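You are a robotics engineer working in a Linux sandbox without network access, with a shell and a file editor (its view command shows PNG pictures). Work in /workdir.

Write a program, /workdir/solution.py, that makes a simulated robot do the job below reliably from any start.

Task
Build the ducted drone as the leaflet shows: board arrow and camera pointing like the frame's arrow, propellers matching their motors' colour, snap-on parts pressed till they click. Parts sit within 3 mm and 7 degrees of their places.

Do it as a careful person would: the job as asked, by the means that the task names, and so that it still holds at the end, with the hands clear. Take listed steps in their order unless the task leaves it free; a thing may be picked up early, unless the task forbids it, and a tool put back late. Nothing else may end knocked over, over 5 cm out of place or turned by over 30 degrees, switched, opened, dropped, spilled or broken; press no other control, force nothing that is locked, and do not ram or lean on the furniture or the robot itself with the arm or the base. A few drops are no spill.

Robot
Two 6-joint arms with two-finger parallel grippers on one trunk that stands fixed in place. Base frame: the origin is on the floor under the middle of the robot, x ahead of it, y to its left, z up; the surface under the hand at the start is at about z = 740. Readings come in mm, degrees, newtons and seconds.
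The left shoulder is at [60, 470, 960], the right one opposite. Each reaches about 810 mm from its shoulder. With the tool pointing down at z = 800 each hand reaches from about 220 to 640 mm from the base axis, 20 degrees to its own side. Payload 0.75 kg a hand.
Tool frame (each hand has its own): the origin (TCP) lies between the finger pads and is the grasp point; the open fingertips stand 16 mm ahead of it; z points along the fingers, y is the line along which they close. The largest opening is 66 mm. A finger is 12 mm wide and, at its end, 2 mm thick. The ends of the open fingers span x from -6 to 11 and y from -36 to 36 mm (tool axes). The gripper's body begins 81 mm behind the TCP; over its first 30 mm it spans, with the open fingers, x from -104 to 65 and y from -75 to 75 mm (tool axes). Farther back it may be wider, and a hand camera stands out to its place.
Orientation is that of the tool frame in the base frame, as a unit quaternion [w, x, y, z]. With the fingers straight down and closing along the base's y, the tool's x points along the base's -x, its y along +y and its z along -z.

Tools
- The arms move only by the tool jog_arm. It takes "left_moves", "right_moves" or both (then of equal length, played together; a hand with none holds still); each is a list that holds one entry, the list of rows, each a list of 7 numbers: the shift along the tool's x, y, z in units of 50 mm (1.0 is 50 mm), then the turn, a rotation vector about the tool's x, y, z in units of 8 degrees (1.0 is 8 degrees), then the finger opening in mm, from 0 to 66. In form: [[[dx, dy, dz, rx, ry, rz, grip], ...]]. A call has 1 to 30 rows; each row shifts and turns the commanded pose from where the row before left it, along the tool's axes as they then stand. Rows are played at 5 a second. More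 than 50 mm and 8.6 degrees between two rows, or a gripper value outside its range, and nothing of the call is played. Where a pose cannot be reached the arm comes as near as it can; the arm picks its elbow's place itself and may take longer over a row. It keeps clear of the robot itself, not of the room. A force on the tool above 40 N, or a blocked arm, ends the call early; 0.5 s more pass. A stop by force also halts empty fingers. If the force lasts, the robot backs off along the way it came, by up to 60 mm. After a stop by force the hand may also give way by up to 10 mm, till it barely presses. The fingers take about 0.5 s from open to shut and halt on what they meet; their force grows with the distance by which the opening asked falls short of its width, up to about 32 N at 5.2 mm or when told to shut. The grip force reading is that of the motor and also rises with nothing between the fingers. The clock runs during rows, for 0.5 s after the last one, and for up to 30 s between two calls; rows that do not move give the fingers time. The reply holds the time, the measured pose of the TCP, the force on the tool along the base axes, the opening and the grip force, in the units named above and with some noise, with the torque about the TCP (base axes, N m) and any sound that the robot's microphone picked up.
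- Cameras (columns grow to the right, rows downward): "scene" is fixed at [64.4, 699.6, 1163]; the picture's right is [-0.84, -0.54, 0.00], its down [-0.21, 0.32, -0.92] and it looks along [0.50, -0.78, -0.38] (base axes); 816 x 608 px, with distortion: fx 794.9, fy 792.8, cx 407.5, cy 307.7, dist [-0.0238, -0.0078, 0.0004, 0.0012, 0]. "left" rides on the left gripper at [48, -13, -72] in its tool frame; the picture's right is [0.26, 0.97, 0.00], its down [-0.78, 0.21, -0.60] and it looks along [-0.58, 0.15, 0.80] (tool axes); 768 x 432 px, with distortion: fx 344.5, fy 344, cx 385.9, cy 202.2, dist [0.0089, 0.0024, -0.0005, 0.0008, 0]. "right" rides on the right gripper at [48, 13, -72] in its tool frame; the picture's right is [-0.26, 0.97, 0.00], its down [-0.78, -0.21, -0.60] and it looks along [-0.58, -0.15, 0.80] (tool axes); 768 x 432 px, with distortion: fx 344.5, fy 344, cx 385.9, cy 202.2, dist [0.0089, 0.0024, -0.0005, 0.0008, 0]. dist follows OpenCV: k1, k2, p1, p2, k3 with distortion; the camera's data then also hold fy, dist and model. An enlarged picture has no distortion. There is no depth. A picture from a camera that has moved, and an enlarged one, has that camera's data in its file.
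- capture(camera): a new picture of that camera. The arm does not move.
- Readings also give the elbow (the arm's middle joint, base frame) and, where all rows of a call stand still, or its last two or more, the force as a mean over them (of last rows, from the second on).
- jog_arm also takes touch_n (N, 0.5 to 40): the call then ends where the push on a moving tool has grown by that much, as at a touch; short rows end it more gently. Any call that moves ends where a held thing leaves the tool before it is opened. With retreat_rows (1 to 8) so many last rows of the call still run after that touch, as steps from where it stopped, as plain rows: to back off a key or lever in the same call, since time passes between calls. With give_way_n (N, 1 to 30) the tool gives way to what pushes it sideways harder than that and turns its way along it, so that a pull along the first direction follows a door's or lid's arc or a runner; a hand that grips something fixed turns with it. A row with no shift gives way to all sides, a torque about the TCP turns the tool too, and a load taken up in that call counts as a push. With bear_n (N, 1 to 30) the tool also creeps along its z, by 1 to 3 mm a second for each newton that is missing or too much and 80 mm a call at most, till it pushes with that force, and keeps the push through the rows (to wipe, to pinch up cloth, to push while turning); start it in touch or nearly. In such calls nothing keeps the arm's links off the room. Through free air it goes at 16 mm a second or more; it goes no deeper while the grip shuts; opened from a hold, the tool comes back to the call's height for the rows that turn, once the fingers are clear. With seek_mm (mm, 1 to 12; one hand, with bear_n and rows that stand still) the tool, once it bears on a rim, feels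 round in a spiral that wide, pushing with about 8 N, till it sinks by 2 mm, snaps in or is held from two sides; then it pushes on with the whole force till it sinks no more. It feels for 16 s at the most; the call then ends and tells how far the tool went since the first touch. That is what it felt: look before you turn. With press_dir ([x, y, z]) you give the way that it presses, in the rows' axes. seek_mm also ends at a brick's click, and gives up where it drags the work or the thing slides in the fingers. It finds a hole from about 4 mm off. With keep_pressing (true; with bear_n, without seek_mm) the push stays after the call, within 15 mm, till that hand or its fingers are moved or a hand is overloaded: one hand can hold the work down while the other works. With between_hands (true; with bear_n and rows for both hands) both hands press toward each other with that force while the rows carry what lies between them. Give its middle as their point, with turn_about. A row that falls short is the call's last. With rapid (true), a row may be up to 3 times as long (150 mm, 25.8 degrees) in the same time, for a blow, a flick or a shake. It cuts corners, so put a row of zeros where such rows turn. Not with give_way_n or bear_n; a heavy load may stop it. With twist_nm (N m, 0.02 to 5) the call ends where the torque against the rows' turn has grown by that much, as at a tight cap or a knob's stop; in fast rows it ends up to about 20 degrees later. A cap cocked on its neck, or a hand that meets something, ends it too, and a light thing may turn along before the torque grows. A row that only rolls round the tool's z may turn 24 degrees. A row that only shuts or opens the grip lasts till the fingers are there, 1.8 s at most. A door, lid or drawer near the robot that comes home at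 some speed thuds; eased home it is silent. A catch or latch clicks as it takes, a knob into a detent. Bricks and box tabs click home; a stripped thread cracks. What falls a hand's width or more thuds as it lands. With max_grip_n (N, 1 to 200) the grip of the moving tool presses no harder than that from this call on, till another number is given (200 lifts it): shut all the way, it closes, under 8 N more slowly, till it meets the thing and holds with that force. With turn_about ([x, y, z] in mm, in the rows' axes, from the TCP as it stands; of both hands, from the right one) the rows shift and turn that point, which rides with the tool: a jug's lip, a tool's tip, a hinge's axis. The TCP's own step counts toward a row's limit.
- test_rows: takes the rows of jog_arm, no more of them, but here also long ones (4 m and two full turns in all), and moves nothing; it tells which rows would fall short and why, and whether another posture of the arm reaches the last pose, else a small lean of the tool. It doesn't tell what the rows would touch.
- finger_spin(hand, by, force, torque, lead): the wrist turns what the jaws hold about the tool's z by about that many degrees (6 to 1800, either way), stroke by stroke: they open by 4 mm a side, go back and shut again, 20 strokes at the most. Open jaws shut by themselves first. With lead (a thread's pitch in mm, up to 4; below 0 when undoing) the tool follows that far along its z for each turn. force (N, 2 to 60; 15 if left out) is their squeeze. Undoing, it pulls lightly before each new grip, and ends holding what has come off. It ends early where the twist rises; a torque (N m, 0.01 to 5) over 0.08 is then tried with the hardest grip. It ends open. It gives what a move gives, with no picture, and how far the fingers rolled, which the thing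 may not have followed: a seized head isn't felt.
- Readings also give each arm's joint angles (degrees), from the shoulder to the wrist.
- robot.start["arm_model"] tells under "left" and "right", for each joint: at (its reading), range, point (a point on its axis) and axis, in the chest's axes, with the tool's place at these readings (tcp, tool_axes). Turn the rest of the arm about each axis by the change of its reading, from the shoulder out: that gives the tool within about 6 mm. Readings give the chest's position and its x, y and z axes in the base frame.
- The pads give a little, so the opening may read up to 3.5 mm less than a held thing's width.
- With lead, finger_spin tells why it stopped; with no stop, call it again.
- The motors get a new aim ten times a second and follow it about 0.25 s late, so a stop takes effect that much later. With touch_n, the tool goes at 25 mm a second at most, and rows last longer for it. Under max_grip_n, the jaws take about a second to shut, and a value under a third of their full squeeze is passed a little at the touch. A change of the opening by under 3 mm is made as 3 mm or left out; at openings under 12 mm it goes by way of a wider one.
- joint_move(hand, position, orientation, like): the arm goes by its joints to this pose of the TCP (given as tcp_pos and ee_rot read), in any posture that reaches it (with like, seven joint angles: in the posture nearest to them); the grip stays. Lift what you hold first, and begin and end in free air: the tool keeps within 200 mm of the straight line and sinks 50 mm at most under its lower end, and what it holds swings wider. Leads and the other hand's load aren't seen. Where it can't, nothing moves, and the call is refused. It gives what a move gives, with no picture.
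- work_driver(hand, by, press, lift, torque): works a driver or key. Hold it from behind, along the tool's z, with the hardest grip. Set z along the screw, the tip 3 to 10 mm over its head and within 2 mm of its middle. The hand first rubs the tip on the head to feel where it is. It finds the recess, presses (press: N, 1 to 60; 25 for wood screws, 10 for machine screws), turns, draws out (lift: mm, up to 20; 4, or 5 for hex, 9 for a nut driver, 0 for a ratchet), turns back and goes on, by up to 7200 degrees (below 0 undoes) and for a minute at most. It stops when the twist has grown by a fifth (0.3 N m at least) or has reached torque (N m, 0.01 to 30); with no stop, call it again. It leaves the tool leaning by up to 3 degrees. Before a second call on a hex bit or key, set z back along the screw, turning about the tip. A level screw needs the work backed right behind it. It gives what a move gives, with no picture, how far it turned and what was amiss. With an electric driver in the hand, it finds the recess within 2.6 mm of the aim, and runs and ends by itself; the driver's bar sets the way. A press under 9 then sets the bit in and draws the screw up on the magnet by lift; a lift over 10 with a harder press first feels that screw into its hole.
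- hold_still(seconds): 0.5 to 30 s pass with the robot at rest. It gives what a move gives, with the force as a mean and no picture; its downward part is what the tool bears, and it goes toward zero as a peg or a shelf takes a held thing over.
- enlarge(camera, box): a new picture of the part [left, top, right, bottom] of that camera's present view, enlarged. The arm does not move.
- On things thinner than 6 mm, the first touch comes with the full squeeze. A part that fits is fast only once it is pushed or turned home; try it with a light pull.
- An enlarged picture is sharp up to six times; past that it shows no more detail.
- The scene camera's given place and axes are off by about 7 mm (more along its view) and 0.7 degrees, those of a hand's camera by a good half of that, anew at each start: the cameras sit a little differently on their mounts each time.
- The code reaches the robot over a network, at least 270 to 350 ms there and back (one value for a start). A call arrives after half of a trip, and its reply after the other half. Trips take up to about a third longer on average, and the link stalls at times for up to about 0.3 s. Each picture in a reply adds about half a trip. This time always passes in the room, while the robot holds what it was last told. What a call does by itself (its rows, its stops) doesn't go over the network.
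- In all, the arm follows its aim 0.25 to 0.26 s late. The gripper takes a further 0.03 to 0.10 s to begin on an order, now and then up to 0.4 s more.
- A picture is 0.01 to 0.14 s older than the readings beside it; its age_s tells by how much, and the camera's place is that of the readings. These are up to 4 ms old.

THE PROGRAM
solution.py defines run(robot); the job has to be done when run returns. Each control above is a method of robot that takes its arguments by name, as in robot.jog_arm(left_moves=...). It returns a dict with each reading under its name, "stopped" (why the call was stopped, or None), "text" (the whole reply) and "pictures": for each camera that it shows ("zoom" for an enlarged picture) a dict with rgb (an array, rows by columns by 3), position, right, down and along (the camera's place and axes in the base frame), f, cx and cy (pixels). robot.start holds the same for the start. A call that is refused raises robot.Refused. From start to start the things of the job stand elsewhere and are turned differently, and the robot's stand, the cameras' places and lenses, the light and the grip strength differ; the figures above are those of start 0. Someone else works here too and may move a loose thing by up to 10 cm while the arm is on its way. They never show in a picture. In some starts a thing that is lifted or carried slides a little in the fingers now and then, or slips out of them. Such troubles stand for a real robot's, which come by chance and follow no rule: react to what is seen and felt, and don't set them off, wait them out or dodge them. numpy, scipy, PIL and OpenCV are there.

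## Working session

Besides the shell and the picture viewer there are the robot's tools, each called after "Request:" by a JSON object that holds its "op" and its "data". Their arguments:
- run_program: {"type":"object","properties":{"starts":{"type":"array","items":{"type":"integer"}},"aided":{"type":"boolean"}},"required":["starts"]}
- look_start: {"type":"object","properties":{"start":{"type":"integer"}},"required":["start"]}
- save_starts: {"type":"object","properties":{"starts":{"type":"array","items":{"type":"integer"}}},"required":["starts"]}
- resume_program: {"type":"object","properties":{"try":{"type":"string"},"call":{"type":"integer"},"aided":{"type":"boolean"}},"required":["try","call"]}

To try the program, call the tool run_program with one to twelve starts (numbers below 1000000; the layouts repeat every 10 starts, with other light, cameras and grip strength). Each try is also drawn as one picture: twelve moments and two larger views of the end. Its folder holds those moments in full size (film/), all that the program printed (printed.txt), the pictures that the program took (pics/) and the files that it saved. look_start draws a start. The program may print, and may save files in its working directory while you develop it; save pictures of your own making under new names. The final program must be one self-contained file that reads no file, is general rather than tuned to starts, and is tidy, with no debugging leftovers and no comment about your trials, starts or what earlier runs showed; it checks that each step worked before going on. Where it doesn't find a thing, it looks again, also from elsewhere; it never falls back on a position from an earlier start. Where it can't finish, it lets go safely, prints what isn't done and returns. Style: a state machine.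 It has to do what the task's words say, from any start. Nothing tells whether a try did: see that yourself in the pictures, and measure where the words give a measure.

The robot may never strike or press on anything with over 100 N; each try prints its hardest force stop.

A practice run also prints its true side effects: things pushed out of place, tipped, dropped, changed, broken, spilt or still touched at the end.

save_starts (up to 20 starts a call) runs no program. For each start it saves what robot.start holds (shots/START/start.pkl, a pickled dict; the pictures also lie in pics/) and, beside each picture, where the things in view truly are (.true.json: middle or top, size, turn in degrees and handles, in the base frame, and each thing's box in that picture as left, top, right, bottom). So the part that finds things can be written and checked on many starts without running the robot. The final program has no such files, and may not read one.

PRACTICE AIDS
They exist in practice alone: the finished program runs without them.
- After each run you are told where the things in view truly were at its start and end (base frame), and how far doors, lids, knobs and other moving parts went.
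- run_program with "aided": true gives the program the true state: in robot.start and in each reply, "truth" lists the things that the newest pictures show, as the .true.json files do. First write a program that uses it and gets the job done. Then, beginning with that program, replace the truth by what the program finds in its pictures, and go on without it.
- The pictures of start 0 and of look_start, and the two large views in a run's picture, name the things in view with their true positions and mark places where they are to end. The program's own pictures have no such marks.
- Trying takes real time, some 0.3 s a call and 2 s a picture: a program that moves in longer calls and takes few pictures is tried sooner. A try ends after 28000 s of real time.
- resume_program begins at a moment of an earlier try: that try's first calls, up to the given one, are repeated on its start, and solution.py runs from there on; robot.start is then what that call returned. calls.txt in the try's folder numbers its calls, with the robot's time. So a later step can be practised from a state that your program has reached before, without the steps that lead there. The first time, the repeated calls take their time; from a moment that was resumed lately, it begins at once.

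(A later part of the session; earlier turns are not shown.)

```bash
cd /workdir; cat src/j_plan.py; cat dev/x_exp.py; cat dev/x_drop.py; cat dev/build.py
```

```text
# ---------------------------------------------------------------- room, grips and places

ROBOT_FRONT = 205.0  # the robot's own stand ends here
CLUTTER = 22.0  # the gripper's bulk stays this far above the table, whatever may lie there
APPROACH = 42.0  # a grip is looked at, and approached, from this far back along the fingers
DRONE_RADIUS = 125.0
ROOMY = 5.0  # fingers that pass other things by so much pass them with ease
STEEPEST = 53 * DEG  # the tool leans no farther


class Trouble(Exception):
    """A step did not go as planned."""


def checked(stop):
    if stop:
        raise Trouble(f"the arm was stopped: {stop}")


class Relief:
    """The heights of some things above the table in top view, widened by a margin."""

    def __init__(self, clouds, margin=4.0):
        self.heights = np.full(EXTENT, -50, np.float32)
        for cloud in clouds:
            np.maximum.at(self.heights, self.cells(cloud), cloud[:, 2] - TABLE)
        width = 2 * round(margin / CELL) + 1
        self.heights = cv2.dilate(self.heights, cv2.getStructuringElement(cv2.MORPH_ELLIPSE, (width, width)))

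    @staticmethod
    def cells(points):
        index = np.clip(((points[:, :2] - CORNER) / CELL).round().astype(int), 0, np.array(EXTENT) - 1)
        return index[:, 0], index[:, 1]

    def clearance(self, points, floor=-50.0):
        return float((points[:, 2] - TABLE - np.maximum(self.heights[self.cells(points)], floor)).min())


def clouds(parts):
    return [carry(part.pose(), part.kind.cloud) for part in parts]


class Way:
    """The way down to a goal for a pose that rides on a tool (the probe).

    A joint that has to turn back first loses several mm to friction. So down to the entry height the way slants,
    which keeps every joint sliding in one direction, and the steering only hurries them or holds them back.
    """

    def __init__(self, hand, goal, probe, up=UP, entry=0.0):
        self.hand, self.goal, self.probe, self.up, self.entry = hand, goal, probe, up, entry
        self.sides = turn(UP * hand.bearing(goal[:3, 3])).T[:2]
        outward = self.sides[0] @ up < -0.07 or hand.distance(goal[:3, 3]) > 560
        self.sides *= np.where([outward, self.sides[1] @ up < 0], -1, 1)[:, None]
        self.slant = np.maximum(np.array([0.25 if outward else 0.2, 0.1]) - self.sides @ up, 0) @ self.sides

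    def at(self, far):
        return shifted(self.goal, far * self.up + max(far - self.entry, 0) * self.slant)

    def tool(self, far):
        return self.at(far) @ inverse(self.probe)

    def standing(self):
        """How far up the way the probe is, and the level shift that would put it on the way."""
        here = (self.hand.pose() @ self.probe)[:3, 3]
        far = (here[2] - self.goal[2, 3]) / self.up[2]
        return far, self.at(far)[:3, 3] - here

    def line_up(self, far):
        """Come afresh, from farther up, to a point of the way."""
        hand = self.hand
        command = nudged(hand.command @ self.probe, gap(self.at(far), hand.pose() @ self.probe)) @ inverse(self.probe)
        behind = shifted(command, 18 * UP + np.array([7, 3.5]) @ self.sides)
        checked(hand.play(hand.route(hand.command, behind, 15) + [behind] + hand.route(behind, command, 5), 2))

    def glide(self, height, guided=-np.inf):
        """Go down in even steps to a height, or until something is met. Below the guided height, the parts steer.

        Gives how far up the way the probe has stayed, and how far beside it.
        """
        trail = []
        while True:
            far, aside = self.standing()
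            trail.append(far)
            if far < height + 0.7 or len(trail) > 50 or (len(trail) > 4 and trail[-4] - far < 1):
                return far, norm(aside)
            step = (self.at(far - min(2, far - height + 0.3)) - self.at(far))[:3, 3] + 0.5 * aside * (far > guided)
            step -= np.maximum(self.sides @ step - 0.08, 0) @ self.sides
            checked(self.hand.play([shifted(self.hand.command, step)], 1))


def grasping(hand, place, grip):
    """The way of the fingers to a grip of a part that lies at a place."""
    return Way(hand, place, inverse(grip.tool), -(place @ grip.tool)[:3, 2])


class Room:
    """Answers whether a hand can work on one part among the others."""

    def __init__(self, bench, part):
        group, _ = bench.group(part)
        self.part, self.floor = part, max(CLUTTER, part.kind.top + part.kind.feet) if part.standing else 2.0
        self.own = carry(inverse(part.pose()), np.concatenate(clouds(group)))
        others = clouds(other for other in bench.parts if other not in group)
        self.relief, self.points = Relief(others), np.concatenate([np.zeros((0, 3)), *others])
        self.squeeze = bench.squeeze

    def slack(self, hand, tool, grip, margin=1.0):
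        """By how many mm the fingers pass the other parts on their way to this pose; below 0 if they cannot get there."""
        way = Way(hand, tool, np.eye(4), -tool[:3, 2])
        if not all(hand.reaches(T, margin) for T in (tool, way.at(APPROACH), shifted(tool, 60 * UP))):
            return -np.inf
        bulk = np.concatenate([carry(way.at(far), GRIPPER_CLOUD) for far in (0, APPROACH)])
        knuckles = carry(tool, spread_apart(KNUCKLE_CLOUDS, grip.opening))
        if (bulk[:, 0].min() < ROBOT_FRONT + 5 * margin or self.relief.clearance(bulk, self.floor) < 3 + 3 * margin
                or self.relief.clearance(knuckles, 0) < 2 * margin
                or carry(tool, spread_apart(FINGER_CLOUDS, grip.opening))[:, 2].min() < TABLE + margin):
            return -np.inf
        near = self.points[norm(self.points - tool[:3, 3]) < 90]
        stages = [(0, grip.width), (0, (grip.width + grip.opening) / 2)] + [(far, grip.opening) for far in (0, 10, 22, 36)]
        return self.squeeze + min(finger_gap(carry(inverse(way.at(far)), near), opening) for far, opening in stages)

    def allows(self, hand, tool, grip, margin=1.0):
        return self.slack(hand, tool, grip, margin) > 1.2 * margin - 0.3

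    def suits(self, grip):
        """Whether the fingers get round the part itself and shut on nothing but the place meant."""
        return (finger_gap(carry(grip.held, self.own), grip.width + 2) > 0
                and all(finger_gap(carry(inverse(grip.tool), self.own) + far * UP, grip.opening) > 0.7 for far in (0, 8, 16)))

    def cost(self, hand, place, grip):
        """How awkward a grip is: to take, to stand the part up with, and for having failed before."""
        tool = place @ grip.tool
        if tool_lean(tool) > STEEPEST or not hand.reaches(tool, 1):
            return np.inf
        later = max(tool_lean(inverse(grip.held)) - self.part.kind.steady * (lean_of(place) > 5 * DEG), 0)
        failures = sum(norm(gap(grip.tool, other.tool) * [1, 1, 1, 25, 25, 25]) < 12 for other in self.part.failed_grips)
        return (grip.cost + (tool_lean(tool) ** 2 + later ** 2) / (21 * DEG) ** 2 + 3 * failures
                + (hand.attitude(tool)[0] / (100 * DEG)) ** 2)

    def grips(self, hand, place, choice=None, least=0.9):
        """The grips of a choice that are open to a hand if the part lies at a place, the best first."""
        choice = choice or self.part.kind.grips
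        queue = [(self.cost(hand, place, grip), number, False) for number, grip in enumerate(choice)]
        heapq.heapify(queue)
        while queue and queue[0][0] < np.inf:
            cost, number, measured = heapq.heappop(queue)
            grip = choice[number]
            if measured:
                yield grip
            elif self.suits(grip):
                slack = self.slack(hand, place @ grip.tool, grip)
                if slack > least:
                    heapq.heappush(queue, (cost + 1.5 * max(ROOMY - slack, 0), number, True))


def free_spots(parts, radius, keep_out=()):
    """Points of the table in front of the robot where a disc touches none of the parts and no (middle, radius)."""
    x, y = np.mgrid[290:561:10, -520:101:10].reshape(2, -1)
    spots = np.c_[x, y].astype(float)
    for middle, size in [(part.place(), part.kind.radius) for part in parts] + list(keep_out):
        spots = spots[norm(spots - middle[:2]) > size + radius]
    return spots
def run(robot):
    global _JOB
    J=_JOB=_load('/workdir/runs/020_start21/state_884.pkl',_R(robot));h=J.left;h.hear(robot.start);h.command=h.read;h.opening=66;ims=[]
    def shot(s):
        v=h.picture();ims.append(cv2.resize(_draw(v,None,s),(512,288)));print(s,h.pose()[:3,3],h.width,h.reply['left_force'])
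    shot('stuck')
    for k in range(3): h.hear(robot.jog_arm(left_moves=[[[0,0,-1.2,0,0,0,66],[0,0,0,0,0,0,66],[0,0,1.2,0,0,0,66],[0,0,0,0,0,0,66]]],rapid=True))
    shot('shaken')
    h.grip(0);shot('shut');h.grip(66);shot('open')
    h.grip(0);h.grip(20);h.grip(0);h.grip(66);shot('open again')
    h.play(h.route(h.command,shifted(h.command,-38*UP),5),2);shot('down')
    h.grip(30);shot('30');h.grip(66);h.climb(40*UP);shot('up');ims.append(ims[0]*0)
    cv2.imwrite('/workdir/exp.png',np.vstack([np.hstack(ims[i:i+3]) for i in range(0,len(ims),3)])) if 0 else cv2.imwrite('exp.png',np.vstack([np.hstack(ims[i:i+3]) for i in range(0,len(ims),3)]))
DROPS=dict(frame=0,board=.6,canopy=.6,duct=.15,propeller=.4,battery=.9,antenna=.9);LIFT=(15,50);TWIST=12
# build.py [dev-script ...]: writes solution.py from src (and appends dev scripts)
import sys,glob,os
up=os.environ.get('UPTO','z')
s='\n\n'.join(open(f).read().strip('\n')+'\n' for f in sorted(glob.glob('/workdir/src/*.py')) if os.path.basename(f)[0]<=up)
for f in sys.argv[1:]: s+='\n\n'+open(f).read()
compile(s,'solution.py','exec')
open('/workdir/solution.py','w').write(s);print(len(s.splitlines()),'lines')
```

View /workdir/runs/021_start21/exp.png

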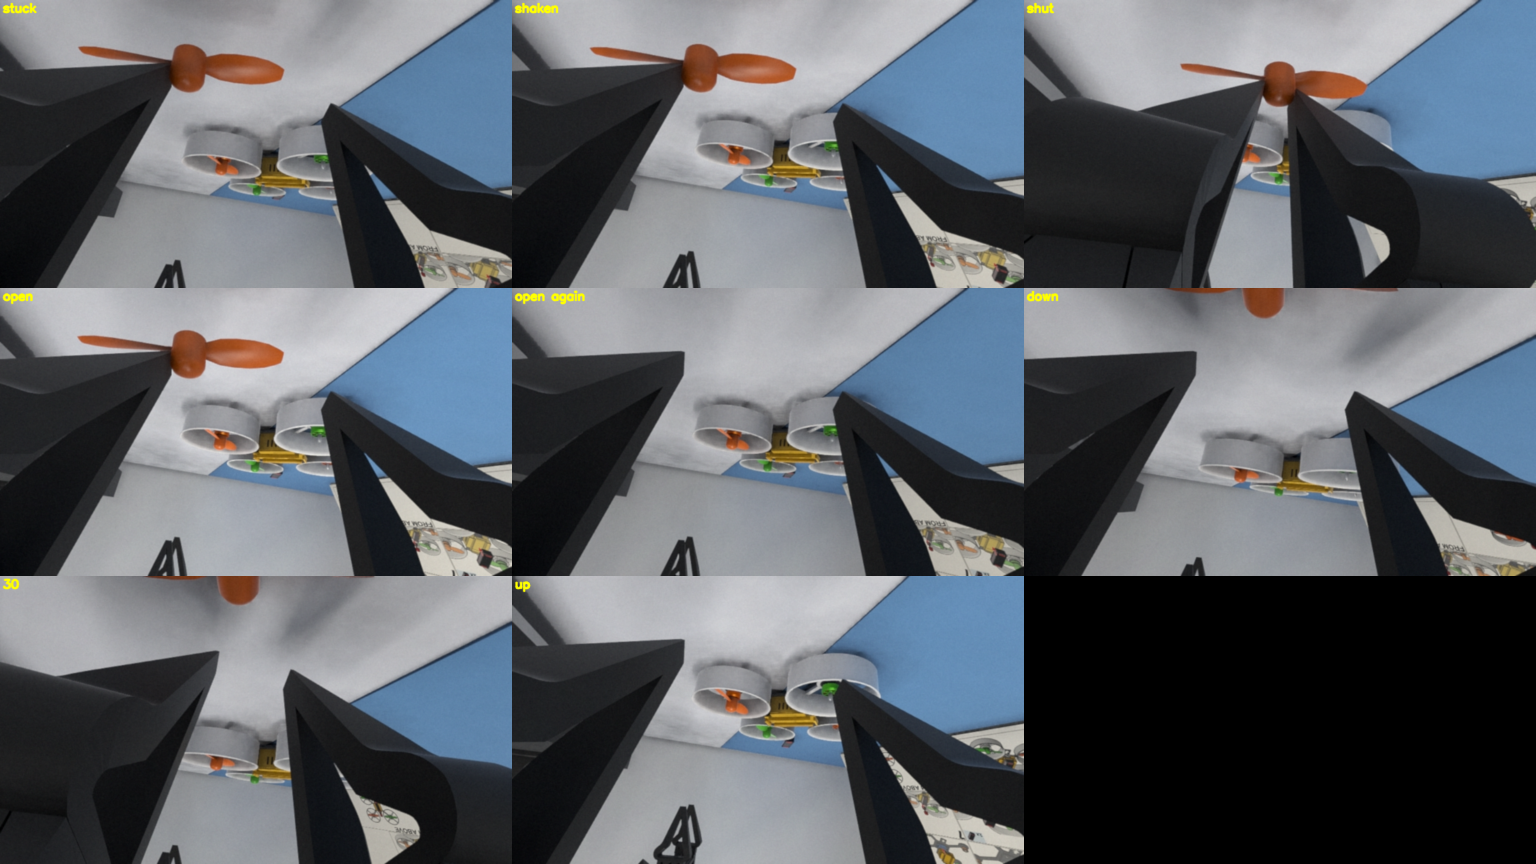

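```bash
cd /workdir; cat src/i_bench.py
```

```text
# ---------------------------------------------------------------- finding and following the parts

CORNER, EXTENT, CELL = np.array([150.0, -650.0]), (360, 560), 2.0  # the top view of the bench, x by y
SEEN, SURE = 0.4, 0.55  # the least quality of a fit that counts as a sighting, and of one that needs no second look


def cell_places(height):
    x, y = np.meshgrid(*(CORNER[k] + CELL * np.arange(EXTENT[k]) for k in (0, 1)), indexing="ij")
    return np.stack([x, y, np.full(EXTENT, TABLE + height)], -1)


def paint_misfits(view, hidden):
    """For each paint and pixel, how unlikely the one is at the other."""
    colour = tint(view.rgb)
    colour[..., 2] -= np.median(colour[~hidden, 2])
    misfits = []
    for red, blue, red_spread, blue_spread, wall, top, _ in TINTS:
        spreads = np.float32([red_spread + 0.02, blue_spread + 0.02, 0.35])
        misfit = (((colour - np.float32([red, blue, wall + top / 2])) / spreads) ** 2).sum(-1)
        misfits.append(misfit + np.log(spreads.prod()))
    return np.array(misfits)


def ring_response(brightness, clear, radius):
    """How much of a circle round each cell is lined by edges."""
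    dx, dy = (cv2.Sobel(brightness, cv2.CV_32F, *order) / 8 * clear for order in ((0, 1), (1, 0)))
    strength = dx ** 2 + dy ** 2 + 0.015 ** 2
    half = int(radius / CELL) + 4
    x, y = np.mgrid[-half:half + 1, -half:half + 1] * CELL
    ring = np.exp(-((np.hypot(x, y) - radius) / 3) ** 2)
    ring, angle = ring / ring.sum(), 2 * np.arctan2(y, x)
    return (cv2.filter2D((dx ** 2 - dy ** 2) / strength, -1, ring * np.cos(angle))
            + cv2.filter2D(2 * dx * dy / strength, -1, ring * np.sin(angle)))


def hints(view, camera, paints, hidden, part):
    """Points of the camera's frame where the picture hints at a part, the likeliest first."""
    kind = part.kind
    points = carry(inverse(camera), cell_places(kind.paint_height))
    pixels = view.project(points)
    clear = view.contains(pixels) & (points[..., 2] > 60) & (sample(np.float32(hidden), pixels) == 0)
    responses = []
    if kind is DUCT:
        inner = cv2.erode(np.float32(clear), np.ones((3, 3)))
        responses.append(ring_response(sample(tint(view.rgb)[..., 2], pixels), inner, kind.radius - 1) - 0.2)
    if kind is not DUCT or part.fallen:
        painted = sample(np.float32(paints == PAINTS.index(kind.paint)), pixels) * clear
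        responses.append(cv2.GaussianBlur(painted, (0, 0), kind.radius * 0.42 / CELL) - (0.04 if part.fallen else 0.14))
    found = []
    for response in responses:
        peaks = (response >= cv2.dilate(response, np.ones((13, 13)))) & (response > 0) & (norm(points) < 520)
        found += list(points[peaks][np.argsort(-response[peaks])[:kind.count + 5]])
    if not part.fallen or part.last_place is None:
        return found
    origin = carry(inverse(camera), part.last_place)
    if kind.radius > 40 and origin[2] > 60 and view.contains(view.project(origin), 60):
        found = [origin] + [point for point in found if norm(point - origin) > 20]
    return sorted(found, key=lambda point: norm(point - origin))


def distinct(kind, fits):
    """Some fits, given as (quality, pose), with the best first and without those that are much like a better one."""
    kept = []
    for quality, T in sorted(fits, key=lambda fit: -fit[0]):
        if quality > 0 and not any(kind.alike(T, other) for _, other in kept):
            kept.append((quality, T))
    return kept


def picture_noise(view, T, size):
    """What a fitted pose errs by however sharp the fit is, most of all in the distance that its size tells."""
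    along = np.r_[T[:3, 3] * (0.003 + 0.6 * T[2, 3] / (view.f * size)), 0, 0, 0]
    return spread(0.06, 0.15) + np.outer(along, along)


class Bench:
    """The hands, the parts that they have found, and those that they have yet to find."""

    def __init__(self, robot):
        self.belief, self.parts = Belief(), []
        self.lost = [Part(kind, self.belief) for kind in KINDS for _ in range(kind.count)]
        self.left, self.right = (Hand(robot, side, self.belief) for side in ("left", "right"))
        self.squeeze = 0  # by so many mm the fingers may push other parts aside, where there is no other way

    def lose(self, part, fallen=False):
        if part in self.parts:
            T = part.pose()
            part.last_place = np.r_[T[:2, 3], TABLE + part.kind.paint_height]
            part.oriented, part.fallen = not part.kind.lookalikes, fallen
            part.stand(T)
            self.parts.remove(part)
            self.lost.append(part)

    def find(self, part):
        self.lost.remove(part)
        self.parts.append(part)

    def held_by(self, holder):
        return [part for part in self.parts if part.holder is holder]

    def load(self, hand):
        return [member for part in self.held_by(hand) for member in self.group(part)[0]]

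    def group(self, part, without=None):
        """A part with what it holds, and their shapes in its axes."""
        riders = [other for other in self.held_by(part) if other is not without]
        return [part] + riders, [(part.kind.shape, np.eye(4))] + [(other.kind.shape, other.local()) for other in riders]

    def bodies(self, hand, point, reach, without=()):
        """The known parts within reach of a point, in the frame of a hand's camera."""
        world = inverse(hand.camera())
        return [(part.kind.shape, world @ part.pose()) for part in self.parts
                if part not in without and norm(part.place() - point) < reach]

    def scenery(self, hand, subjects):
        """All that may hide the subjects from a hand's camera."""
        return hand.fingers_in_view() + self.bodies(hand, subjects[0].place(), 200, subjects)

    def track(self, hand, view, part, span=0.0, turns=(np.zeros(3),), without=None, least=SEEN):
        """Fit a part and what it holds to a picture and learn from that. True if it was seen.

        With a span, it is first looked for that many mm round its place, in these turns about its holder's axes.
        """
        def in_camera():
            return inverse(hand.camera()) @ part.pose()

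        group, members = self.group(part, without)
        others, up, anchor = self.scenery(hand, group), hand.camera()[2, :3], part.anchor
        anchors, guesses = [nudged(anchor, np.r_[0, 0, 0, swing]) for swing in turns], []
        for part.anchor in anchors:
            guesses.append(in_camera())
        depth = guesses[0][2, 3]
        starts = [(0, 0, guesses[0])] if not span else scan(view, members, guesses, others, up, span)[:3]
        best, quality = None, least
        for _, number, start in starts if depth > 40 else []:
            part.anchor = anchors[number]
            guess, slope, before = self.belief.predict(in_camera)
            before = before + picture_noise(view, guess, part.kind.size)
            fit = Fit(view, members, guess, before, others, up, (int(np.clip(3 * view.f / depth, 8, 24)), 7, 4), start)
            step = gap(fit.pose, guess)
            if fit.quality > quality and fit.count >= 40 and step @ np.linalg.solve(before, step) < 40:
                anchor, quality, best = part.anchor, fit.quality, (slope, step, before, fit.covariance)
        part.anchor = anchor
        if best:
            self.belief.absorb(*best)
            if part.holder is None and not part.standing:
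                self.settle(part)
        return best is not None

    def beneath(self, part):
        """The relief of the other parts that a part may rest on."""
        free = self.load(self.left) + self.load(self.right) + self.group(part)[0]
        return Relief(clouds(other for other in self.parts if other not in free), 6)

    def settle(self, part):
        """A tumbled part does not reach into the table, and touches it unless it lies on another."""
        cloud = carry(part.pose(), part.kind.cloud)
        lowest, height = pose(part.kind.cloud[cloud[:, 2].argmin()]), TABLE + part.kind.feet
        if cloud[:, 2].min() < height or self.beneath(part).clearance(cloud) > 4:
            self.belief.pin_height(lambda: part.pose() @ lowest, height, 0.4)

    def uncertainty(self, hand, part):
        """By about how many mm a part may be off from where a hand expects it."""
        return np.sqrt(np.linalg.eigvalsh(self.belief.predict(lambda: inverse(hand.camera()) @ part.pose())[2][:3, :3])[-1])

    def observe(self, hand, part, without=None, wide=False):
        """Take a picture of a part and track it; where that fails, allow for its having been pushed or slid."""
        points = part.kind.shape.points
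        if not wide and self.track(hand, hand.picture(carry(part.pose(), points)), part, without=without, least=SURE):
            return True
        angles = np.array([0, -10, 10, -20, 20, -30, 30, -40, 40]) * DEG
        if part.holder is hand:
            span, turns = 8, np.r_[np.outer(angles, SIDEWAYS), np.outer(angles[1:], part.local()[:3, 2])]
        else:
            span, turns = min(16 + 2 * self.uncertainty(hand, part), 45), np.outer(angles, UP)
        part.doubt(span / 2, 8)
        return self.track(hand, hand.picture(carry(part.pose(), points), border=span + 4), part, span, turns, without)

    def mispainted(self, hand, view, part, poses):
        """For some poses of a part: how many square mm of a picture do not show the paints that they then should."""
        pixels = np.mgrid[0:view.width:3, 0:view.height:3].reshape(2, -1).T
        misfits = paint_misfits(view, np.zeros(view.rgb.shape[:2], bool))[:, pixels[:, 1], pixels[:, 0]]
        misfits = np.minimum(misfits - misfits.min(0), 8) / 8
        world, (group, members) = inverse(hand.camera()), self.group(part)
        others = hand.fingers_in_view() + self.bodies(hand, poses[0][:3, 3], 200, group)
        paints = [cast(view, [(shape, world @ T @ M) for shape, M in members] + others, pixels)[2] for T in poses]
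        return np.take_along_axis(misfits, np.array(paints), 0).sum(1) * (3 * (world @ poses[0])[2, 3] / view.f) ** 2

    def orient(self, hand, part):
        """Of the turns in which a part has much the same outline, take the one whose paints are seen, if one is clear."""
        view = hand.picture(carry(part.pose(), part.kind.shape.points))
        turns = [level(0, 0, 0, angle * DEG) for angle in (0, *part.kind.lookalikes)]
        areas = self.mispainted(hand, view, part, [part.pose() @ swing for swing in turns])
        print("   votes", part.kind.name, areas - areas.min())
        best, second = np.argsort(areas)[:2]
        if best:
            part.anchor = part.anchor @ turns[best]
            part.doubt(2, 4)
        part.oriented = areas[second] - areas[best] > 12

    def unexplained(self, hand, view):
        """The paints of a picture apart from those of the known parts, and where the hand and its load hide it."""
        hidden, world = np.zeros(view.rgb.shape[:2], np.uint8), inverse(hand.camera())
        for shape, T in hand.fingers_in_view() + [(part.kind.shape, world @ part.pose()) for part in self.load(hand)]:
            hull = cv2.convexHull(np.clip(view.project(carry(T, shape.points)), -3e4, 3e4).astype(np.int32))
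            cv2.fillConvexPoly(hidden, hull, 1)
        hidden = cv2.dilate(hidden, np.ones((9, 9))) > 0
        paints = np.where(hidden, GROUND, paint_misfits(view, hidden)[:PAINTS.index("gold")].argmin(0))
        rows, columns = np.mgrid[0:view.height:2, 0:view.width:2]
        known = hand.fingers_in_view() + self.bodies(hand, hand.camera()[:3, 3], 520)
        expected = cast(view, known, np.c_[columns.ravel(), rows.ravel()])[2].reshape(rows.shape)
        expected = np.where(expected == PAINTS.index("gloss"), PAINTS.index("black"), expected)
        for paint in np.unique(expected):
            mask = cv2.resize(cv2.dilate(np.uint8(expected == paint), np.ones((3, 3))), paints.shape[::-1])
            paints[(paints == paint) & (mask > 0)] = GROUND
        return paints, hidden

    def discover(self, hand):
        """Look for the missing parts in a hand's present view. Gives a fallen one's possible poses, if any are seen."""
        for part in self.held_by(None):
            seen = carry(inverse(hand.camera()), part.place())
            if hand.lens.contains(hand.lens.project(seen), 20) and 60 < seen[2] and self.uncertainty(hand, part) > 6:
                self.observe(hand, part, wide=True)
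        view = hand.picture()
        paints, hidden = self.unexplained(hand, view)
        missing = {part.kind: part for part in sorted(self.lost, key=lambda part: part.fallen)}
        points = {kind: hints(view, hand.camera(), paints, hidden, part) for kind, part in missing.items()}
        standing = [(kind, point) for kind in missing if not missing[kind].fallen for point in points[kind]]
        for kind, point in sorted(standing, key=lambda hint: norm(hint[1])):
            part = next((part for part in self.lost if part.kind is kind), None)
            if part and self.examine(hand, view, part, point):
                self.find(part)
        for kind, part in missing.items():
            suspects = self.suspect(hand, part, points[kind]) if part.fallen else None
            if suspects:
                return part, suspects
        return None

    def taken(self, part, T):
        """Whether another part of the same kind is known to stand where a part would be at a pose."""
        return any(norm(other.place() - T[:3, 3]) < (1.2 * part.kind.radius if part.kind is DUCT else 16)
                   for other in self.parts if other.kind is part.kind)

    def examine(self, hand, view, part, point):
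        """Try a standing part where a ray of the picture hints at one. True if a closer look agrees."""
        camera, kind = hand.camera(), part.kind
        part.stand(pose(on_level(camera, point, TABLE + kind.paint_height)))
        if self.taken(part, part.pose()):
            return False
        world, yaws = inverse(camera), kind.yaws(9)
        guesses = [world @ kind.standing(*part.place()[:2], yaw) for yaw in yaws]
        group, members = self.group(part)
        results = scan(view, members, guesses, self.scenery(hand, group), world[:3, 2], 6 + 0.3 * kind.radius)
        if not results or results[0][0] < 0.25:
            return False
        part.stand(pose(on_level(camera, results[0][2][:3, 3], TABLE + kind.feet)))
        if self.taken(part, part.pose()):
            return False
        close = hand.picture(carry(part.pose(), kind.shape.points), border=14)
        return self.track(hand, close, part, 10, yaws[:, None] * UP) and not self.taken(part, part.pose())

    def suspect(self, hand, part, points):
        """The poses in which a fallen part might lie at some hints, as (quality, pose) with the best first."""
        fits = []
        for point in points[:4]:
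            fits = distinct(part.kind, fits + self.poses_at(hand, part, point))
            if fits and fits[0][0] > SURE:
                break
        if not fits or fits[0][0] < 0.34:
            return []
        return [(quality, T) for quality, T in fits if quality > 0.28 and norm(T[:3, 3] - fits[0][1][:3, 3]) < 70][:6]

    def poses_at(self, hand, part, point):
        """Try a part in all attitudes where a ray hints at it, then vary the best. Gives (quality, pose), the best first."""
        kind, camera = part.kind, hand.camera()
        world, (group, members) = inverse(camera), self.group(part)
        span, spot = 8 + 0.6 * kind.radius, on_level(camera, point, TABLE + 20)
        view = hand.picture(spot + (1.4 * kind.size + span) * np.r_[np.eye(3)[:2], -np.eye(3)[:2]])
        known, random = self.bodies(hand, spot, 200, group), np.random.default_rng(0)

        def tried(poses, span, density, count):
            results = scan(view, members, [world @ T for T in poses], hand.fingers_in_view(), world[:3, 2], span, density, known)
            return [self.try_pose(hand, view, part, camera @ T, spread(12, 15)) for _, _, T in results[:count]]

        def placed(rotation, lift):
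            mark = rotation[:, 2] * kind.paint_height
            return pose(on_level(camera, point, kind.resting(0, 0, rotation)[2, 3] + mark[2] + lift) - mark, rotation)

        def varied(T):
            step = np.r_[unit(T[:3, 3] - camera[:3, 3]) * random.normal(0, 7), random.normal(0, 9 * DEG, 3)]
            return nudged(T @ level(0, 0, 0, random.uniform(-45, 45) * DEG * (kind is DUCT)), step)

        crowded = any(norm(other.place() - spot) < other.kind.radius + kind.size + 15 for other in self.parts)
        fits = tried([placed(turn(UP * yaw), 0) for yaw in kind.yaws(6)], span, 1.4, 3)
        fits += tried([placed(rotation, lift) for rotation in kind.attitudes() for lift in ((6, 28) if crowded else (0,))],
                      span, 6.5 / np.sqrt(kind.size), 24)
        for _ in range(3):
            fits = distinct(kind, fits)
            if fits and 0.15 < fits[0][0] < 0.7:
                fits += [fit for _, T in fits[:3] for fit in tried([varied(T) for _ in range(40)], 9, 1.4, 3)]
        return distinct(kind, fits)

    def try_pose(self, hand, view, part, T, doubt, span=0.0):
        """Fit a part to a picture from a pose and learn nothing. Gives a quality, 0 where it cannot rest, and the pose."""
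        camera, (group, members) = hand.camera(), self.group(part)
        guess, up = inverse(camera) @ T, camera[2, :3]
        others = hand.fingers_in_view() + self.bodies(hand, T[:3, 3], 150, group)
        start = (scan(view, members, [guess], others, up, span) if span else []) or [(0, 0, guess)]
        reach = int(np.clip(4 * view.f / max(guess[2, 3], 40), 8, 28))
        fit = Fit(view, members, guess, doubt, others, up, (reach, reach // 2 + 2, 7, 4), start[0][2])
        T = camera @ fit.pose
        cloud = carry(T, part.kind.cloud)
        rests = cloud[:, 2].min() > TABLE - 8 and self.beneath(part).clearance(cloud, 0) < 7 + part.kind.feet
        doubled = any(part.kind.alike(T, other.pose(), 12) for other in self.parts if other.kind is part.kind)
        if not fit.quality or not rests or doubled:
            return 0.0, T
        length = fit.outline.clarity.sum() * 3 * guess[2, 3] / view.f
        in_view = view.contains(view.project(carry(fit.pose, part.kind.cloud[::20]))).mean()
        return fit.quality * length / (length + 0.6 * part.kind.size) * min(in_view / 0.7, 1), T

    def confirm(self, hand, part, suspects):
        """Look at a fallen part's possible poses from another side, and take the best if that fits here too."""
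        kind = part.kind
        view = hand.picture(np.concatenate([carry(T, kind.shape.points) for _, T in suspects[:3]]), border=14)
        trials = [(first, *self.try_pose(hand, view, part, T, spread(6, 6), 12)) for first, T in suspects]
        areas = self.mispainted(hand, view, part, [T for _, _, T in trials])
        merits = [first + second for first, second, _ in trials] - np.minimum((areas - areas.min()) / 500, 0.2)
        first, second, T = trials[np.argmax(merits)]
        if second < 0.33 or first + second < 0.76:
            return
        if lean_of(T) < 5 * DEG and abs(T[2, 3] - TABLE - kind.feet) < 3:
            part.stand(T)
        else:
            part.attach(None, T, spread(10, 6))
        if self.track(hand, view, part):
            self.find(part)


def on_level(camera, point, z):
    """Where a camera's ray through a point of its own frame meets a height."""
    ray = camera[:3, :3] @ point
    return camera[:3, 3] + ray * (z - camera[2, 3]) / min(ray[2], -1e-6)
```

```bash
cd /workdir; cat src/c_models.py; cat dev/x_log.py
```

```text
# Every part has its origin under its middle, x along the drone's arrow and z up.
MOTORS = [((54, 58), "green"), ((54, -58), "orange"), ((-54, 58), "orange"), ((-54, -58), "green")]
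FLIP = level(0, 0, 0, np.pi)


def frame_shape():
    s = Shape()
    under, deck, plate, pin = 0.32, 3.68, 9.24, 12.94
    for (x, y), colour in MOTORS:
        flange, boss, base, bell, shaft = 13.78, 10.16, 8.54, 8.58, 1.98
        z_flange, z_boss, z_bell, z_top = 4.13, 11.82, 14.20, 20.71
        s.lathe([(flange, 0), (flange, z_flange)], "black", (x, y))
        s.lathe([(boss, z_flange), (boss, 10.80), (8.51, z_boss)], "black", (x, y), caps=(False, True))
        s.lathe([(base, z_boss), (base, z_bell)], "black", (x, y), caps=(False, False))
        s.lathe([(bell, z_bell), (bell, z_top - 0.5), (bell - 0.5, z_top)], colour, (x, y), 24)
        s.lathe([(shaft, z_top), (shaft, 27.20), (0.86, 28.71)], "steel", (x, y), 12)
        half, r = 4.31, 1.01
        s.box((20, 70), (-half, half), (under, deck), "black", level(0, 0, 0, np.arctan2(y, x)), 0.4)
        s.lathe([(r, plate), (r, 14.68), (0.82, 15.91)], "steel", (np.sign(x) * pin, np.sign(y) * pin), 12)
    low, high, nose, tail, r = 23.80, 18.87, 8.74, 7.75, 2.54
    s.box((-low, low), (-low, low), (under, deck), "black", bevel=0.4)
    s.box((-high, high), (-high, high), (deck, plate), "black", bevel=0.6)
    s.box((20, 47.42), (-nose, nose), (under, deck), "black", bevel=0.4)
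    s.box((-57.61, -20), (-tail, tail), (under, deck), "black", bevel=0.4)
    s.arrow(29.71, 36.89, 46.08, 2.82, 7.46, deck + 0.05)
    s.lathe([(r, deck), (r, 10.95), (0.22, 13.41)], "gold", (-49.00, 0), 12)
    return s.done()


def board_shape():
    s = Shape()
    half, corner, thick, hole, block, top = 17.00, 1.30, 1.76, 12.750, 8.25, 12.43
    outline = [carry(level(0, 0, 0, k * np.pi / 2), [(half, half - corner, 0), (half - corner, half, 0)])
               for k in range(4)]
    s.loft([np.concatenate(outline) + z * UP for z in (0, thick)], "blue")
    for x in (-hole, hole):
        for y in (-hole, hole):
            s.lathe([(3.10, thick + 0.05), (1.88, thick + 0.05)], "gold", (x, y), 16, (False, False))
    length = 9.42
    s.box((-length, length), (-block, block), (thick, top), "blue", bevel=0.3)
    s.arrow(-6.79, -0.80, 6.96, 2.34, 6.19, top + 0.05)
    s.box((-15.48, -11.36), (-4, 4), (thick, 5.80), "steel", bevel=0.5)
    return s.done()


def canopy_shape():
    s = Shape()
    half, length, roof, floor, top = 21.5, 21.34, 23.89, 23.82, 28.74
    s.box((-length, length), (-half, half), (0, roof), "yellow", bevel=0.5)
    end, width = 32.17, 12.51
    s.box((-end, end), (-width, width), (22.19, floor), "yellow")
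    rail, inner, outer, lip = 26.03, 9.90, 12.45, 11.23
    stop, stop_inner, stop_outer, stop_lip = 8.98, 28.73, 32.07, 30.72
    for T in (np.eye(4), FLIP):
        s.slab([(-rail, rail, inner, outer, floor), (-rail, rail, lip, outer, top)], "yellow", T)
        s.slab([(stop_inner, stop_outer, -stop, stop, floor), (stop_lip, stop_outer, -stop, stop, top)], "yellow", T)
    body, lens, axis = 7.68, 5.30, 12.66
    s.box((length, 26.78), (-body, body), (axis - body, axis + body), "gloss")
    a = np.arange(16) * np.pi / 8
    s.loft([np.c_[np.full(16, x), lens * np.cos(a), axis + lens * np.sin(a)] for x in (27, 33.00)], "gloss")
    return s.done()


def duct_shape():
    s = Shape()
    outer, inner, lip, foot, top = 42.63, 40.89, 43.76, 0, 25.81
    wall = [(outer, foot), (outer, top - 3), (lip, top - 0.7), (lip - 0.3, top - 0.1), (lip - 0.9, top),
            (lip - 1.6, top - 0.5), (inner + 0.3, top - 2), (inner, top - 5), (inner, foot), (outer, foot)]
    s.lathe(wall, "white", sides=48, caps=(False, False))
    hub, bore, high = 13.53, 10.25, 6.64
    s.lathe([(bore, 0), (hub, 0), (hub, high), (bore, high), (bore, 0)], "white", sides=24, caps=(False, False))
    half, low, up = 2.35, 0, 3.03
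    for k in range(4):
        s.box((12, 41), (-half, half), (low, up), "white", level(0, 0, 0, (k + 0.5) * np.pi / 2))
    return s.done()


def propeller_shape(colour):
    s = Shape()
    hub, shoulder, dome = 6.37, 11.41, 4.65
    arc = np.linspace(0, 1.84, 6)
    s.lathe([(hub, 0), *zip(hub * np.cos(arc), shoulder + dome * np.sin(arc))], colour, sides=24)
    hand = -1 if colour == "green" else 1
    # distance from the axis, then the upper and the lower edge of the blade as (sideways, height)
    sections = [(5.5, 2.73, 5.94, -2.62, 2.29),
                (12.0, 4.91, 6.96, -4.74, 1.36),
                (18.0, 5.75, 6.97, -5.55, 1.34),
                (24.0, 6.11, 6.69, -5.84, 1.66),
                (30.0, 5.78, 6.17, -5.49, 2.23),
                (34.0, 4.78, 5.60, -4.42, 2.76),
                (38.0, 2.99, 4.97, -2.60, 3.57)]
    for T in (np.eye(4), FLIP):
        rings = []
        for r, xa, za, xb, zb in sections:
            ring = [(hand * xa, r, za), (0, r, (za + zb) / 2 + 0.5), (hand * xb, r, zb), (0, r, (za + zb) / 2 - 0.3)]
            rings.append(carry(T, ring[::-hand]))
        s.loft(rings, colour)
    return s.done()


def battery_shape():
    s = Shape()
    length, half, top, r = 28.86, 9.21, 18.0, 0.99
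    rounding = [(0, r), (0.3 * r, 0.3 * r), (r, 0), (top - r, 0), (top - 0.3 * r, 0.3 * r), (top, r)]
    s.slab([(inset - length, length - inset, inset - half, half - inset, z) for z, inset in rounding], "gloss")
    near, far, wide = 23.09, 27.31, 6.13
    start, band, end, low, high = -25.24, -20.07, 25.33, 3.94, 16.17
    for T in (np.eye(4), FLIP):
        z, y = top + 0.05, -half - 0.05
        s.patch([(near, -wide, z), (far, -wide, z), (far, wide, z), (near, wide, z)], "red", T)
        for a, b, paint in ((start, band, "red"), (band, end, "label")):
            s.patch([(a, y, low), (b, y, low), (b, y, high), (a, y, high)], paint, T)
    return s.done()


def antenna_shape():
    s = Shape()
    foot, stem, cap = 6.99, 2.96, 8.0
    s.lathe([(foot, 0), (foot, 11.95), (stem, 15.08), (stem, 30)], "gloss", sides=24)
    s.lathe([(5.10, 30.10), (cap, 32.89), (cap, 43.11), (5.71, 45.54)], "red", sides=24)
    return s.done()


def finger_shape(side):
    """The tapered end of one finger in the tool's axes, with its pad at y = 0."""
    s = Shape()
    # z, then the two edges along x, the pad side and the back
    sections = [(-30, -17.78, 17.71, 4.44, 21.85), (16, -1.42, 8.72, 0.00, 1.23)]
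    rings = [[(x0, side * pad, z), (x1, side * pad, z), (x1, side * back, z), (x0, side * back, z)][::side]
             for z, x0, x1, pad, back in sections]
    s.loft(np.array(rings), "black", (False, True))
    return s.done()


def knuckle_shape(side):
    """The rest of that finger. It is drawn a little too large, since it only serves to hide things."""
    s = Shape()
    sections = [(-62, -26, 26, 4, 30), (-54, -27, 31, 3.5, 30), (-43, -24, 31, 3.5, 28), (-29, -18, 18.5, 3.7, 22.5)]
    s.slab([(x0, x1, *sorted((side * pad, side * back)), z) for z, x0, x1, pad, back in sections], "black")
    return s.done()


def gripper_shape():
    """The bulk behind the fingers: their carriages, the body, the camera and the bracket."""
    s = Shape()
    s.box((-22, 22), (-62, 62), (-81, -62), "black")
    s.box((-30, 35), (-75, 75), (-111, -81), "black")
    s.box((44, 72), (-28, 28), (-90, -64), "black")
    s.box((-104, -25), (-25, 25), (-135, -96), "black")
    return s.done()
# ---- development logging (not part of the final program)
import pickle, time, traceback, sys, os
np.set_printoptions(precision=2, suppress=True, linewidth=200)
_U=np.array([1,1,1,DEG,DEG,DEG]); _LOG=dict(n=0,calls=0,items=[],truth={},fits=[],moves=[])
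DROPS=globals().get('DROPS',{})
_Fit=Fit
class Fit(_Fit):
    def __init__(s,view,members,guess,covariance,others,up,*a,**k):
        _Fit.__init__(s,view,members,guess,covariance,others,up,*a,**k);s.guess=guess;s.args=(members,covariance,others,up);_LOG['fits'].append(s)
def _draw(view,fit,label):
    im=np.clip(view.rgb,0,255).astype(np.uint8)[...,::-1].copy()
    if fit is not None and hasattr(fit,'outline'):
        for p,h in zip(fit.outline.pixels,fit.hits): cv2.circle(im,(int(p[0]*8),int(p[1]*8)),6,(0,255,0) if h>.35 else (255,0,255),-1,cv2.LINE_AA,3)
    cv2.putText(im,label,(4,18),0,.6,(0,255,255),2,cv2.LINE_AA);return im
_NAMES={id(k.shape):k.name for k in KINDS}
for _s in (-1,1): _NAMES[id(FINGERS[_s])]=('finger',_s);_NAMES[id(KNUCKLES[_s])]=('knuckle',_s)
_track=Bench.track
def _t(s,hand,view,part,span=0.0,*a,**k):
    _LOG['fits']=[];ok=_track(s,hand,view,part,span,*a,**k);fs=_LOG['fits'];_LOG['n']+=1;n=_LOG['n']
    f=max(fs,key=lambda f:f.quality,default=None);where='hand' if part.holder is hand else 'table' if part.holder is None else 'on'
    lab=f"{n} c{_LOG['calls']} {hand.side[0]} {part.kind.name} {where} {'ok' if ok else 'FAIL'} "+'/'.join(f'{g.quality:.2f}' for g in fs)
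    if f is not None:
        st=gap(f.pose,f.guess);R=hand.camera()[:3,:3];C=R@f.covariance[:3,:3]@R.T
        print(f"  [{lab}] n={f.count} span={span} step",R@st[:3],R@st[3:]/DEG,'sd',np.sqrt(np.diag(C)),f"m={st@np.linalg.solve(f.args[1],st):.0f}",*(('held',gap(part.local(),_JOB.errand.grip.held)/_U) if where=='hand' else ()))
        _LOG['items'].append(dict(n=n,call=view.call,gains=hand.gains,kind=part.kind.name,where=where,ok=ok,pose=f.pose,guess=f.guess,cov=f.args[1],up=f.args[3],q=f.quality,count=f.count,side=hand.side,
            members=[(_NAMES.get(id(a)),T) for a,T in f.args[0]],others=[(_NAMES.get(id(a)),T) for a,T in f.args[2]]))
    else: print(f"  [{lab}]")
    cv2.imwrite(f'v{n:03d}.jpg',_draw(view,f,lab),[cv2.IMWRITE_JPEG_QUALITY,88]);return ok
Bench.track=_t
_pic=Hand.picture
def _p(s,*a,**k):
    v=_pic(s,*a,**k);v.call=_LOG['calls'];return v
Hand.picture=_p
_scan=scan
def _near(part,T):
    c=carry(T,part.kind.middle);key=part.kind.name.split()[-1]
    ts=[t for t in _LOG['truth'].values() if key in t['name'] and (key=='duct' or 'duct' not in t['name'].split())]
    t=min(ts,key=lambda t:norm(c-t['centre']),default=None)
    return f"at {c.round()} lean {lean_of(T)/DEG:.0f}"+(f" | truth {t['centre']} tilt {t['tilt']}" if t else '')
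_try=Bench.try_pose
def _tp(s,hand,view,part,*a):
    _LOG['fits']=[];r=_try(s,hand,view,part,*a);_LOG.setdefault('trials',[]).append((r[0],r[1],_LOG['fits'][-1],view));return r
Bench.try_pose=_tp
def _report(name):
    g=getattr(Bench,name)
    def f(s,hand,part,x):
        _LOG['trials']=[];t0=time.process_time();_save(_JOB,f"state_{_LOG['calls']}_{name}.pkl");pickle.dump(x,open(f"arg_{_LOG['calls']}_{name}.pkl",'wb'));r=g(s,hand,part,x)
        for view in dict.fromkeys(t[3] for t in _LOG['trials']):
            ts=sorted([t for t in _LOG['trials'] if t[3] is view],key=lambda t:-t[0]);_LOG['n']+=1;q,T,fit,_=ts[0]
            lab=f"{_LOG['n']} c{view.call} {name} {part.kind.name} "+' '.join(f'{t[0]:.2f}/{lean_of(t[1])/DEG:.0f}' for t in ts[:5])
            print(f"  HUNT [{lab}]",_near(part,T),f'cpu {time.process_time()-t0:.0f}');cv2.imwrite(f"v{_LOG['n']:03d}.jpg",_draw(view,fit,lab),[cv2.IMWRITE_JPEG_QUALITY,88])
        if name=='confirm': print('  areas',_LOG.get('areas'))
        if name=='confirm': print('  HUNT ->',_near(part,part.pose()) if part in s.parts else 'rejected')
        return r
    setattr(Bench,name,f)
_report('suspect');_report('confirm')
_mp=Bench.mispainted
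def _m(s,hand,view,part,poses):
    r=_mp(s,hand,view,part,poses);_LOG['areas']=[f'{a:.2f}/{lean_of(T)/DEG:.0f}' for a,T in zip((r-r.min())/500,poses)];return r
Bench.mispainted=_m
_ex=Bench.examine
def _e(s,*a):
    _LOG['ex']=True;r=_ex(s,*a);_LOG['ex']=False;return r
Bench.examine=_e
_glide=Way.glide
def _g(w,height,**k):
    c=_LOG['calls'];tr=[];st=w.standing
    def s2():
        far,a=st();b=turn(-w.hand.bearing(w.goal[:3,3])*UP)@a;tr.append(f"{far:.1f}({b[0]:.1f},{b[1]:.1f})");return far,a
    w.standing=s2;r=_glide(w,height,**k)
    print(f"   glide to {height:.1f} c{c}:",' '.join(tr),'ang',gap(w.goal,w.hand.pose()@w.probe)[3:]/DEG);return r
Way.glide=_g
_bear=Arm.bear
def _b(s,force,probe):
    a=s.read;r=_bear(s,force,probe);Rm=turn(-UP*s.bearing(a[:3,3]))
    print(f"   bear c{_LOG['calls']} moved",Rm@gap(s.read,a)[:3],'F',Rm@np.array(s.reply.get(s.side+'_mean force') or s.reply[s.side+'_force']),s.width,s.sounds);return r
Arm.bear=_b
def _reg():
    R={k:v for k,v in globals().items() if isinstance(v,type) and v.__module__==Job.__module__}
    for k in KINDS:
        R[k.name]=k
        for i,g in enumerate(k.grips): R[f'{k.name}/{i}']=g
    return R
def _save(job,path):
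    ids={id(v):k for k,v in _reg().items()}
    class P(pickle.Pickler):
        def persistent_id(s,o): return 'robot' if isinstance(o,_R) else 'array' if isinstance(o,np.ndarray) and o.size>200000 else ids.get(id(o))
    P(open(path,'wb')).dump(job)
def _load(path,robot):
    R=dict(_reg(),robot=robot,array=None)
    class U(pickle.Unpickler):
        def persistent_load(s,k): return R[k]
        def find_class(s,m,n): return getattr(robot,'Refused',Trouble) if n.endswith('Refused') else globals()[n] if n in globals() and not m.startswith(('numpy','scipy')) else pickle.Unpickler.find_class(s,m,n)
    return U(open(path,'rb')).load()
class _R:
    def __init__(s,r): s.r=r;s.start=r.start;s.Refused=r.Refused
    def __getattr__(s,n):
        def f(**k):
            key=next((a for a in k if a.endswith('_moves')),None);left=_LOG.get('drop')
            if key and left is not None and _LOG['state'] in('carry','align','put_away') and k[key][0][0][6]==0:
                rows=k[key][0];_LOG['drop']-=sum(norm(r[:3])*50 for r in rows)
                if _LOG['drop']<0:
                    i=int(np.searchsorted(np.cumsum([norm(r[:3])*50 for r in rows]),left));w=min(_JOB.active.width+9,66);_LOG['drop']=None
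                    up=_JOB.active.read[2,:3]*_RNG.uniform(*globals().get('LIFT',(0,0)))/150;tw=_RNG.normal(0,globals().get('TWIST',0),2)/24
                    rows=rows[:i]+[[*up.tolist(),*tw.clip(-.7,.7).tolist(),0,0]]*3+[r[:6]+[w] for r in (rows[i:i+2]+[[0]*7]*3)[:4]]
                    s.r.jog_arm(**{key:[rows[-30:]]});o=dict(s.r.jog_arm(**{key:[[[0]*7]*3]}));_LOG['calls']+=2;o['stopped']='INJECTED: the held thing left the tool'
                    print(f"  !c{_LOG['calls']} drop",_JOB.errand.part.kind.name,_JOB.errand.part.place().round());return o
            o=getattr(s.r,n)(**k);_LOG['calls']+=1
            if o.get('truth'): _LOG['truth']={(t['name'],tuple(t['centre'])):t for t in o['truth']}
            if n!='enlarge':
                ex=[l for l in o['text'].split('\n') if l.strip() and not l.strip().startswith(('t:','left_','right_','chest','stops so far','right joints','left joints'))]
                if ex or o['stopped']: print(f"  !c{_LOG['calls']}",o['stopped'],ex)
                _LOG['moves'].append((_LOG['calls'],n,k,{a:b for a,b in o.items() if a not in('pictures','truth','text')}))
            return o
        return f
def _wrap(name):
    g=getattr(Job,name)
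    def f(s):
        e=s.errand;x='';_LOG['state']=name
        if name=='grasp':
            _LOG['drop']=None
            if _RNG.random()<DROPS.get(e.part.kind.name.split()[-1],0) and _LOG.setdefault('drops',[]).count(e.part.kind.name.split()[-1])<(3 if e.part.kind.count>1 else 2):
                goal=(s.frame.pose()@e.seat.place if e.seat else e.spot)[:3,3];d=norm((goal-e.part.place())[:2])
                _LOG['drop']=_RNG.uniform(25,d+150+110*bool(e.seat));_LOG['drops'].append(e.part.kind.name.split()[-1])
        if name=='approach':
            t=e.part.pose()@e.grip.tool;r,l=e.hand.attitude(t)
            x=f"{e.hand.side} {e.part.kind.name} at {e.part.place()[:2]} roll {r/DEG:.0f} lean {norm(l)/DEG:.0f} cost {e.grip.cost:.1f} q {(e.hand.solve(t)/DEG).round()} -> {'seat' if e.seat else (e.spot[:2,3],round(lean_of(e.spot)/DEG))}"+(f" TUMBLED {lean_of(e.part.pose())/DEG:.0f} w {e.grip.width} slack {Room(s.bench,e.part).slack(e.hand,t,e.grip):.1f}" if not e.part.standing else '')
        if name=='choose' and not _LOG.get('shown'):
            _LOG['shown']=1;print([(p.kind.name[:6],*p.place()[:2].round().tolist(),round(yaw_of(p.pose())/DEG+90)) for p in s.bench.parts])
        if name in('choose','align','press','check','inspect','recover'): _save(s,f"state_{_LOG['calls']}.pkl")
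        print(f"{name.upper()} c{_LOG['calls']} t={s.right.reply['t']} cpu={time.process_time():.0f} {x}");return g(s)
    f.__name__=name;setattr(Job,name,f)
for _n in 'calibrate survey choose approach grasp carry set_down align press check finish recover inspect confirm orient put_away give_up'.split():
    if hasattr(Job,_n): _wrap(_n)
def run(robot):
    global _JOB,_RNG
    _RNG=np.random.default_rng(int(abs(robot.start['right_tcp_pos'][0]*10+robot.start['pictures']['scene']['position'][0]*100)))
    so=sys.stdout;sys.stdout=open('log.txt','w',buffering=1)
    try:
        if 'RESUME' in globals():
            _JOB=_load(RESUME[0],_R(robot));_LOG['calls']=int(RESUME[0].split('_')[-1][:-4]);_JOB.run(getattr(_JOB,RESUME[1]))
        else: _JOB=Job(_R(robot));_JOB.run()
    except Exception: traceback.print_exc(file=sys.stdout)
    for h in (_JOB.left,_JOB.right): print(h.side,_JOB.bench.belief[h,'joints']/DEG)
    sys.stdout.close();sys.stdout=so
    pickle.dump(dict(items=_LOG['items'],moves=_LOG['moves']),open('log.pkl','wb'))
    L=open('log.txt').read().split('\n');print('\n'.join(l[:160] for l in L if 'Setback' in l and 'INJ' not in l or 'is built' in l or 'No grip' in l or 'Not found' in l or 'Error' in l or 'Refused' in l or 'ot done' in l))
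```

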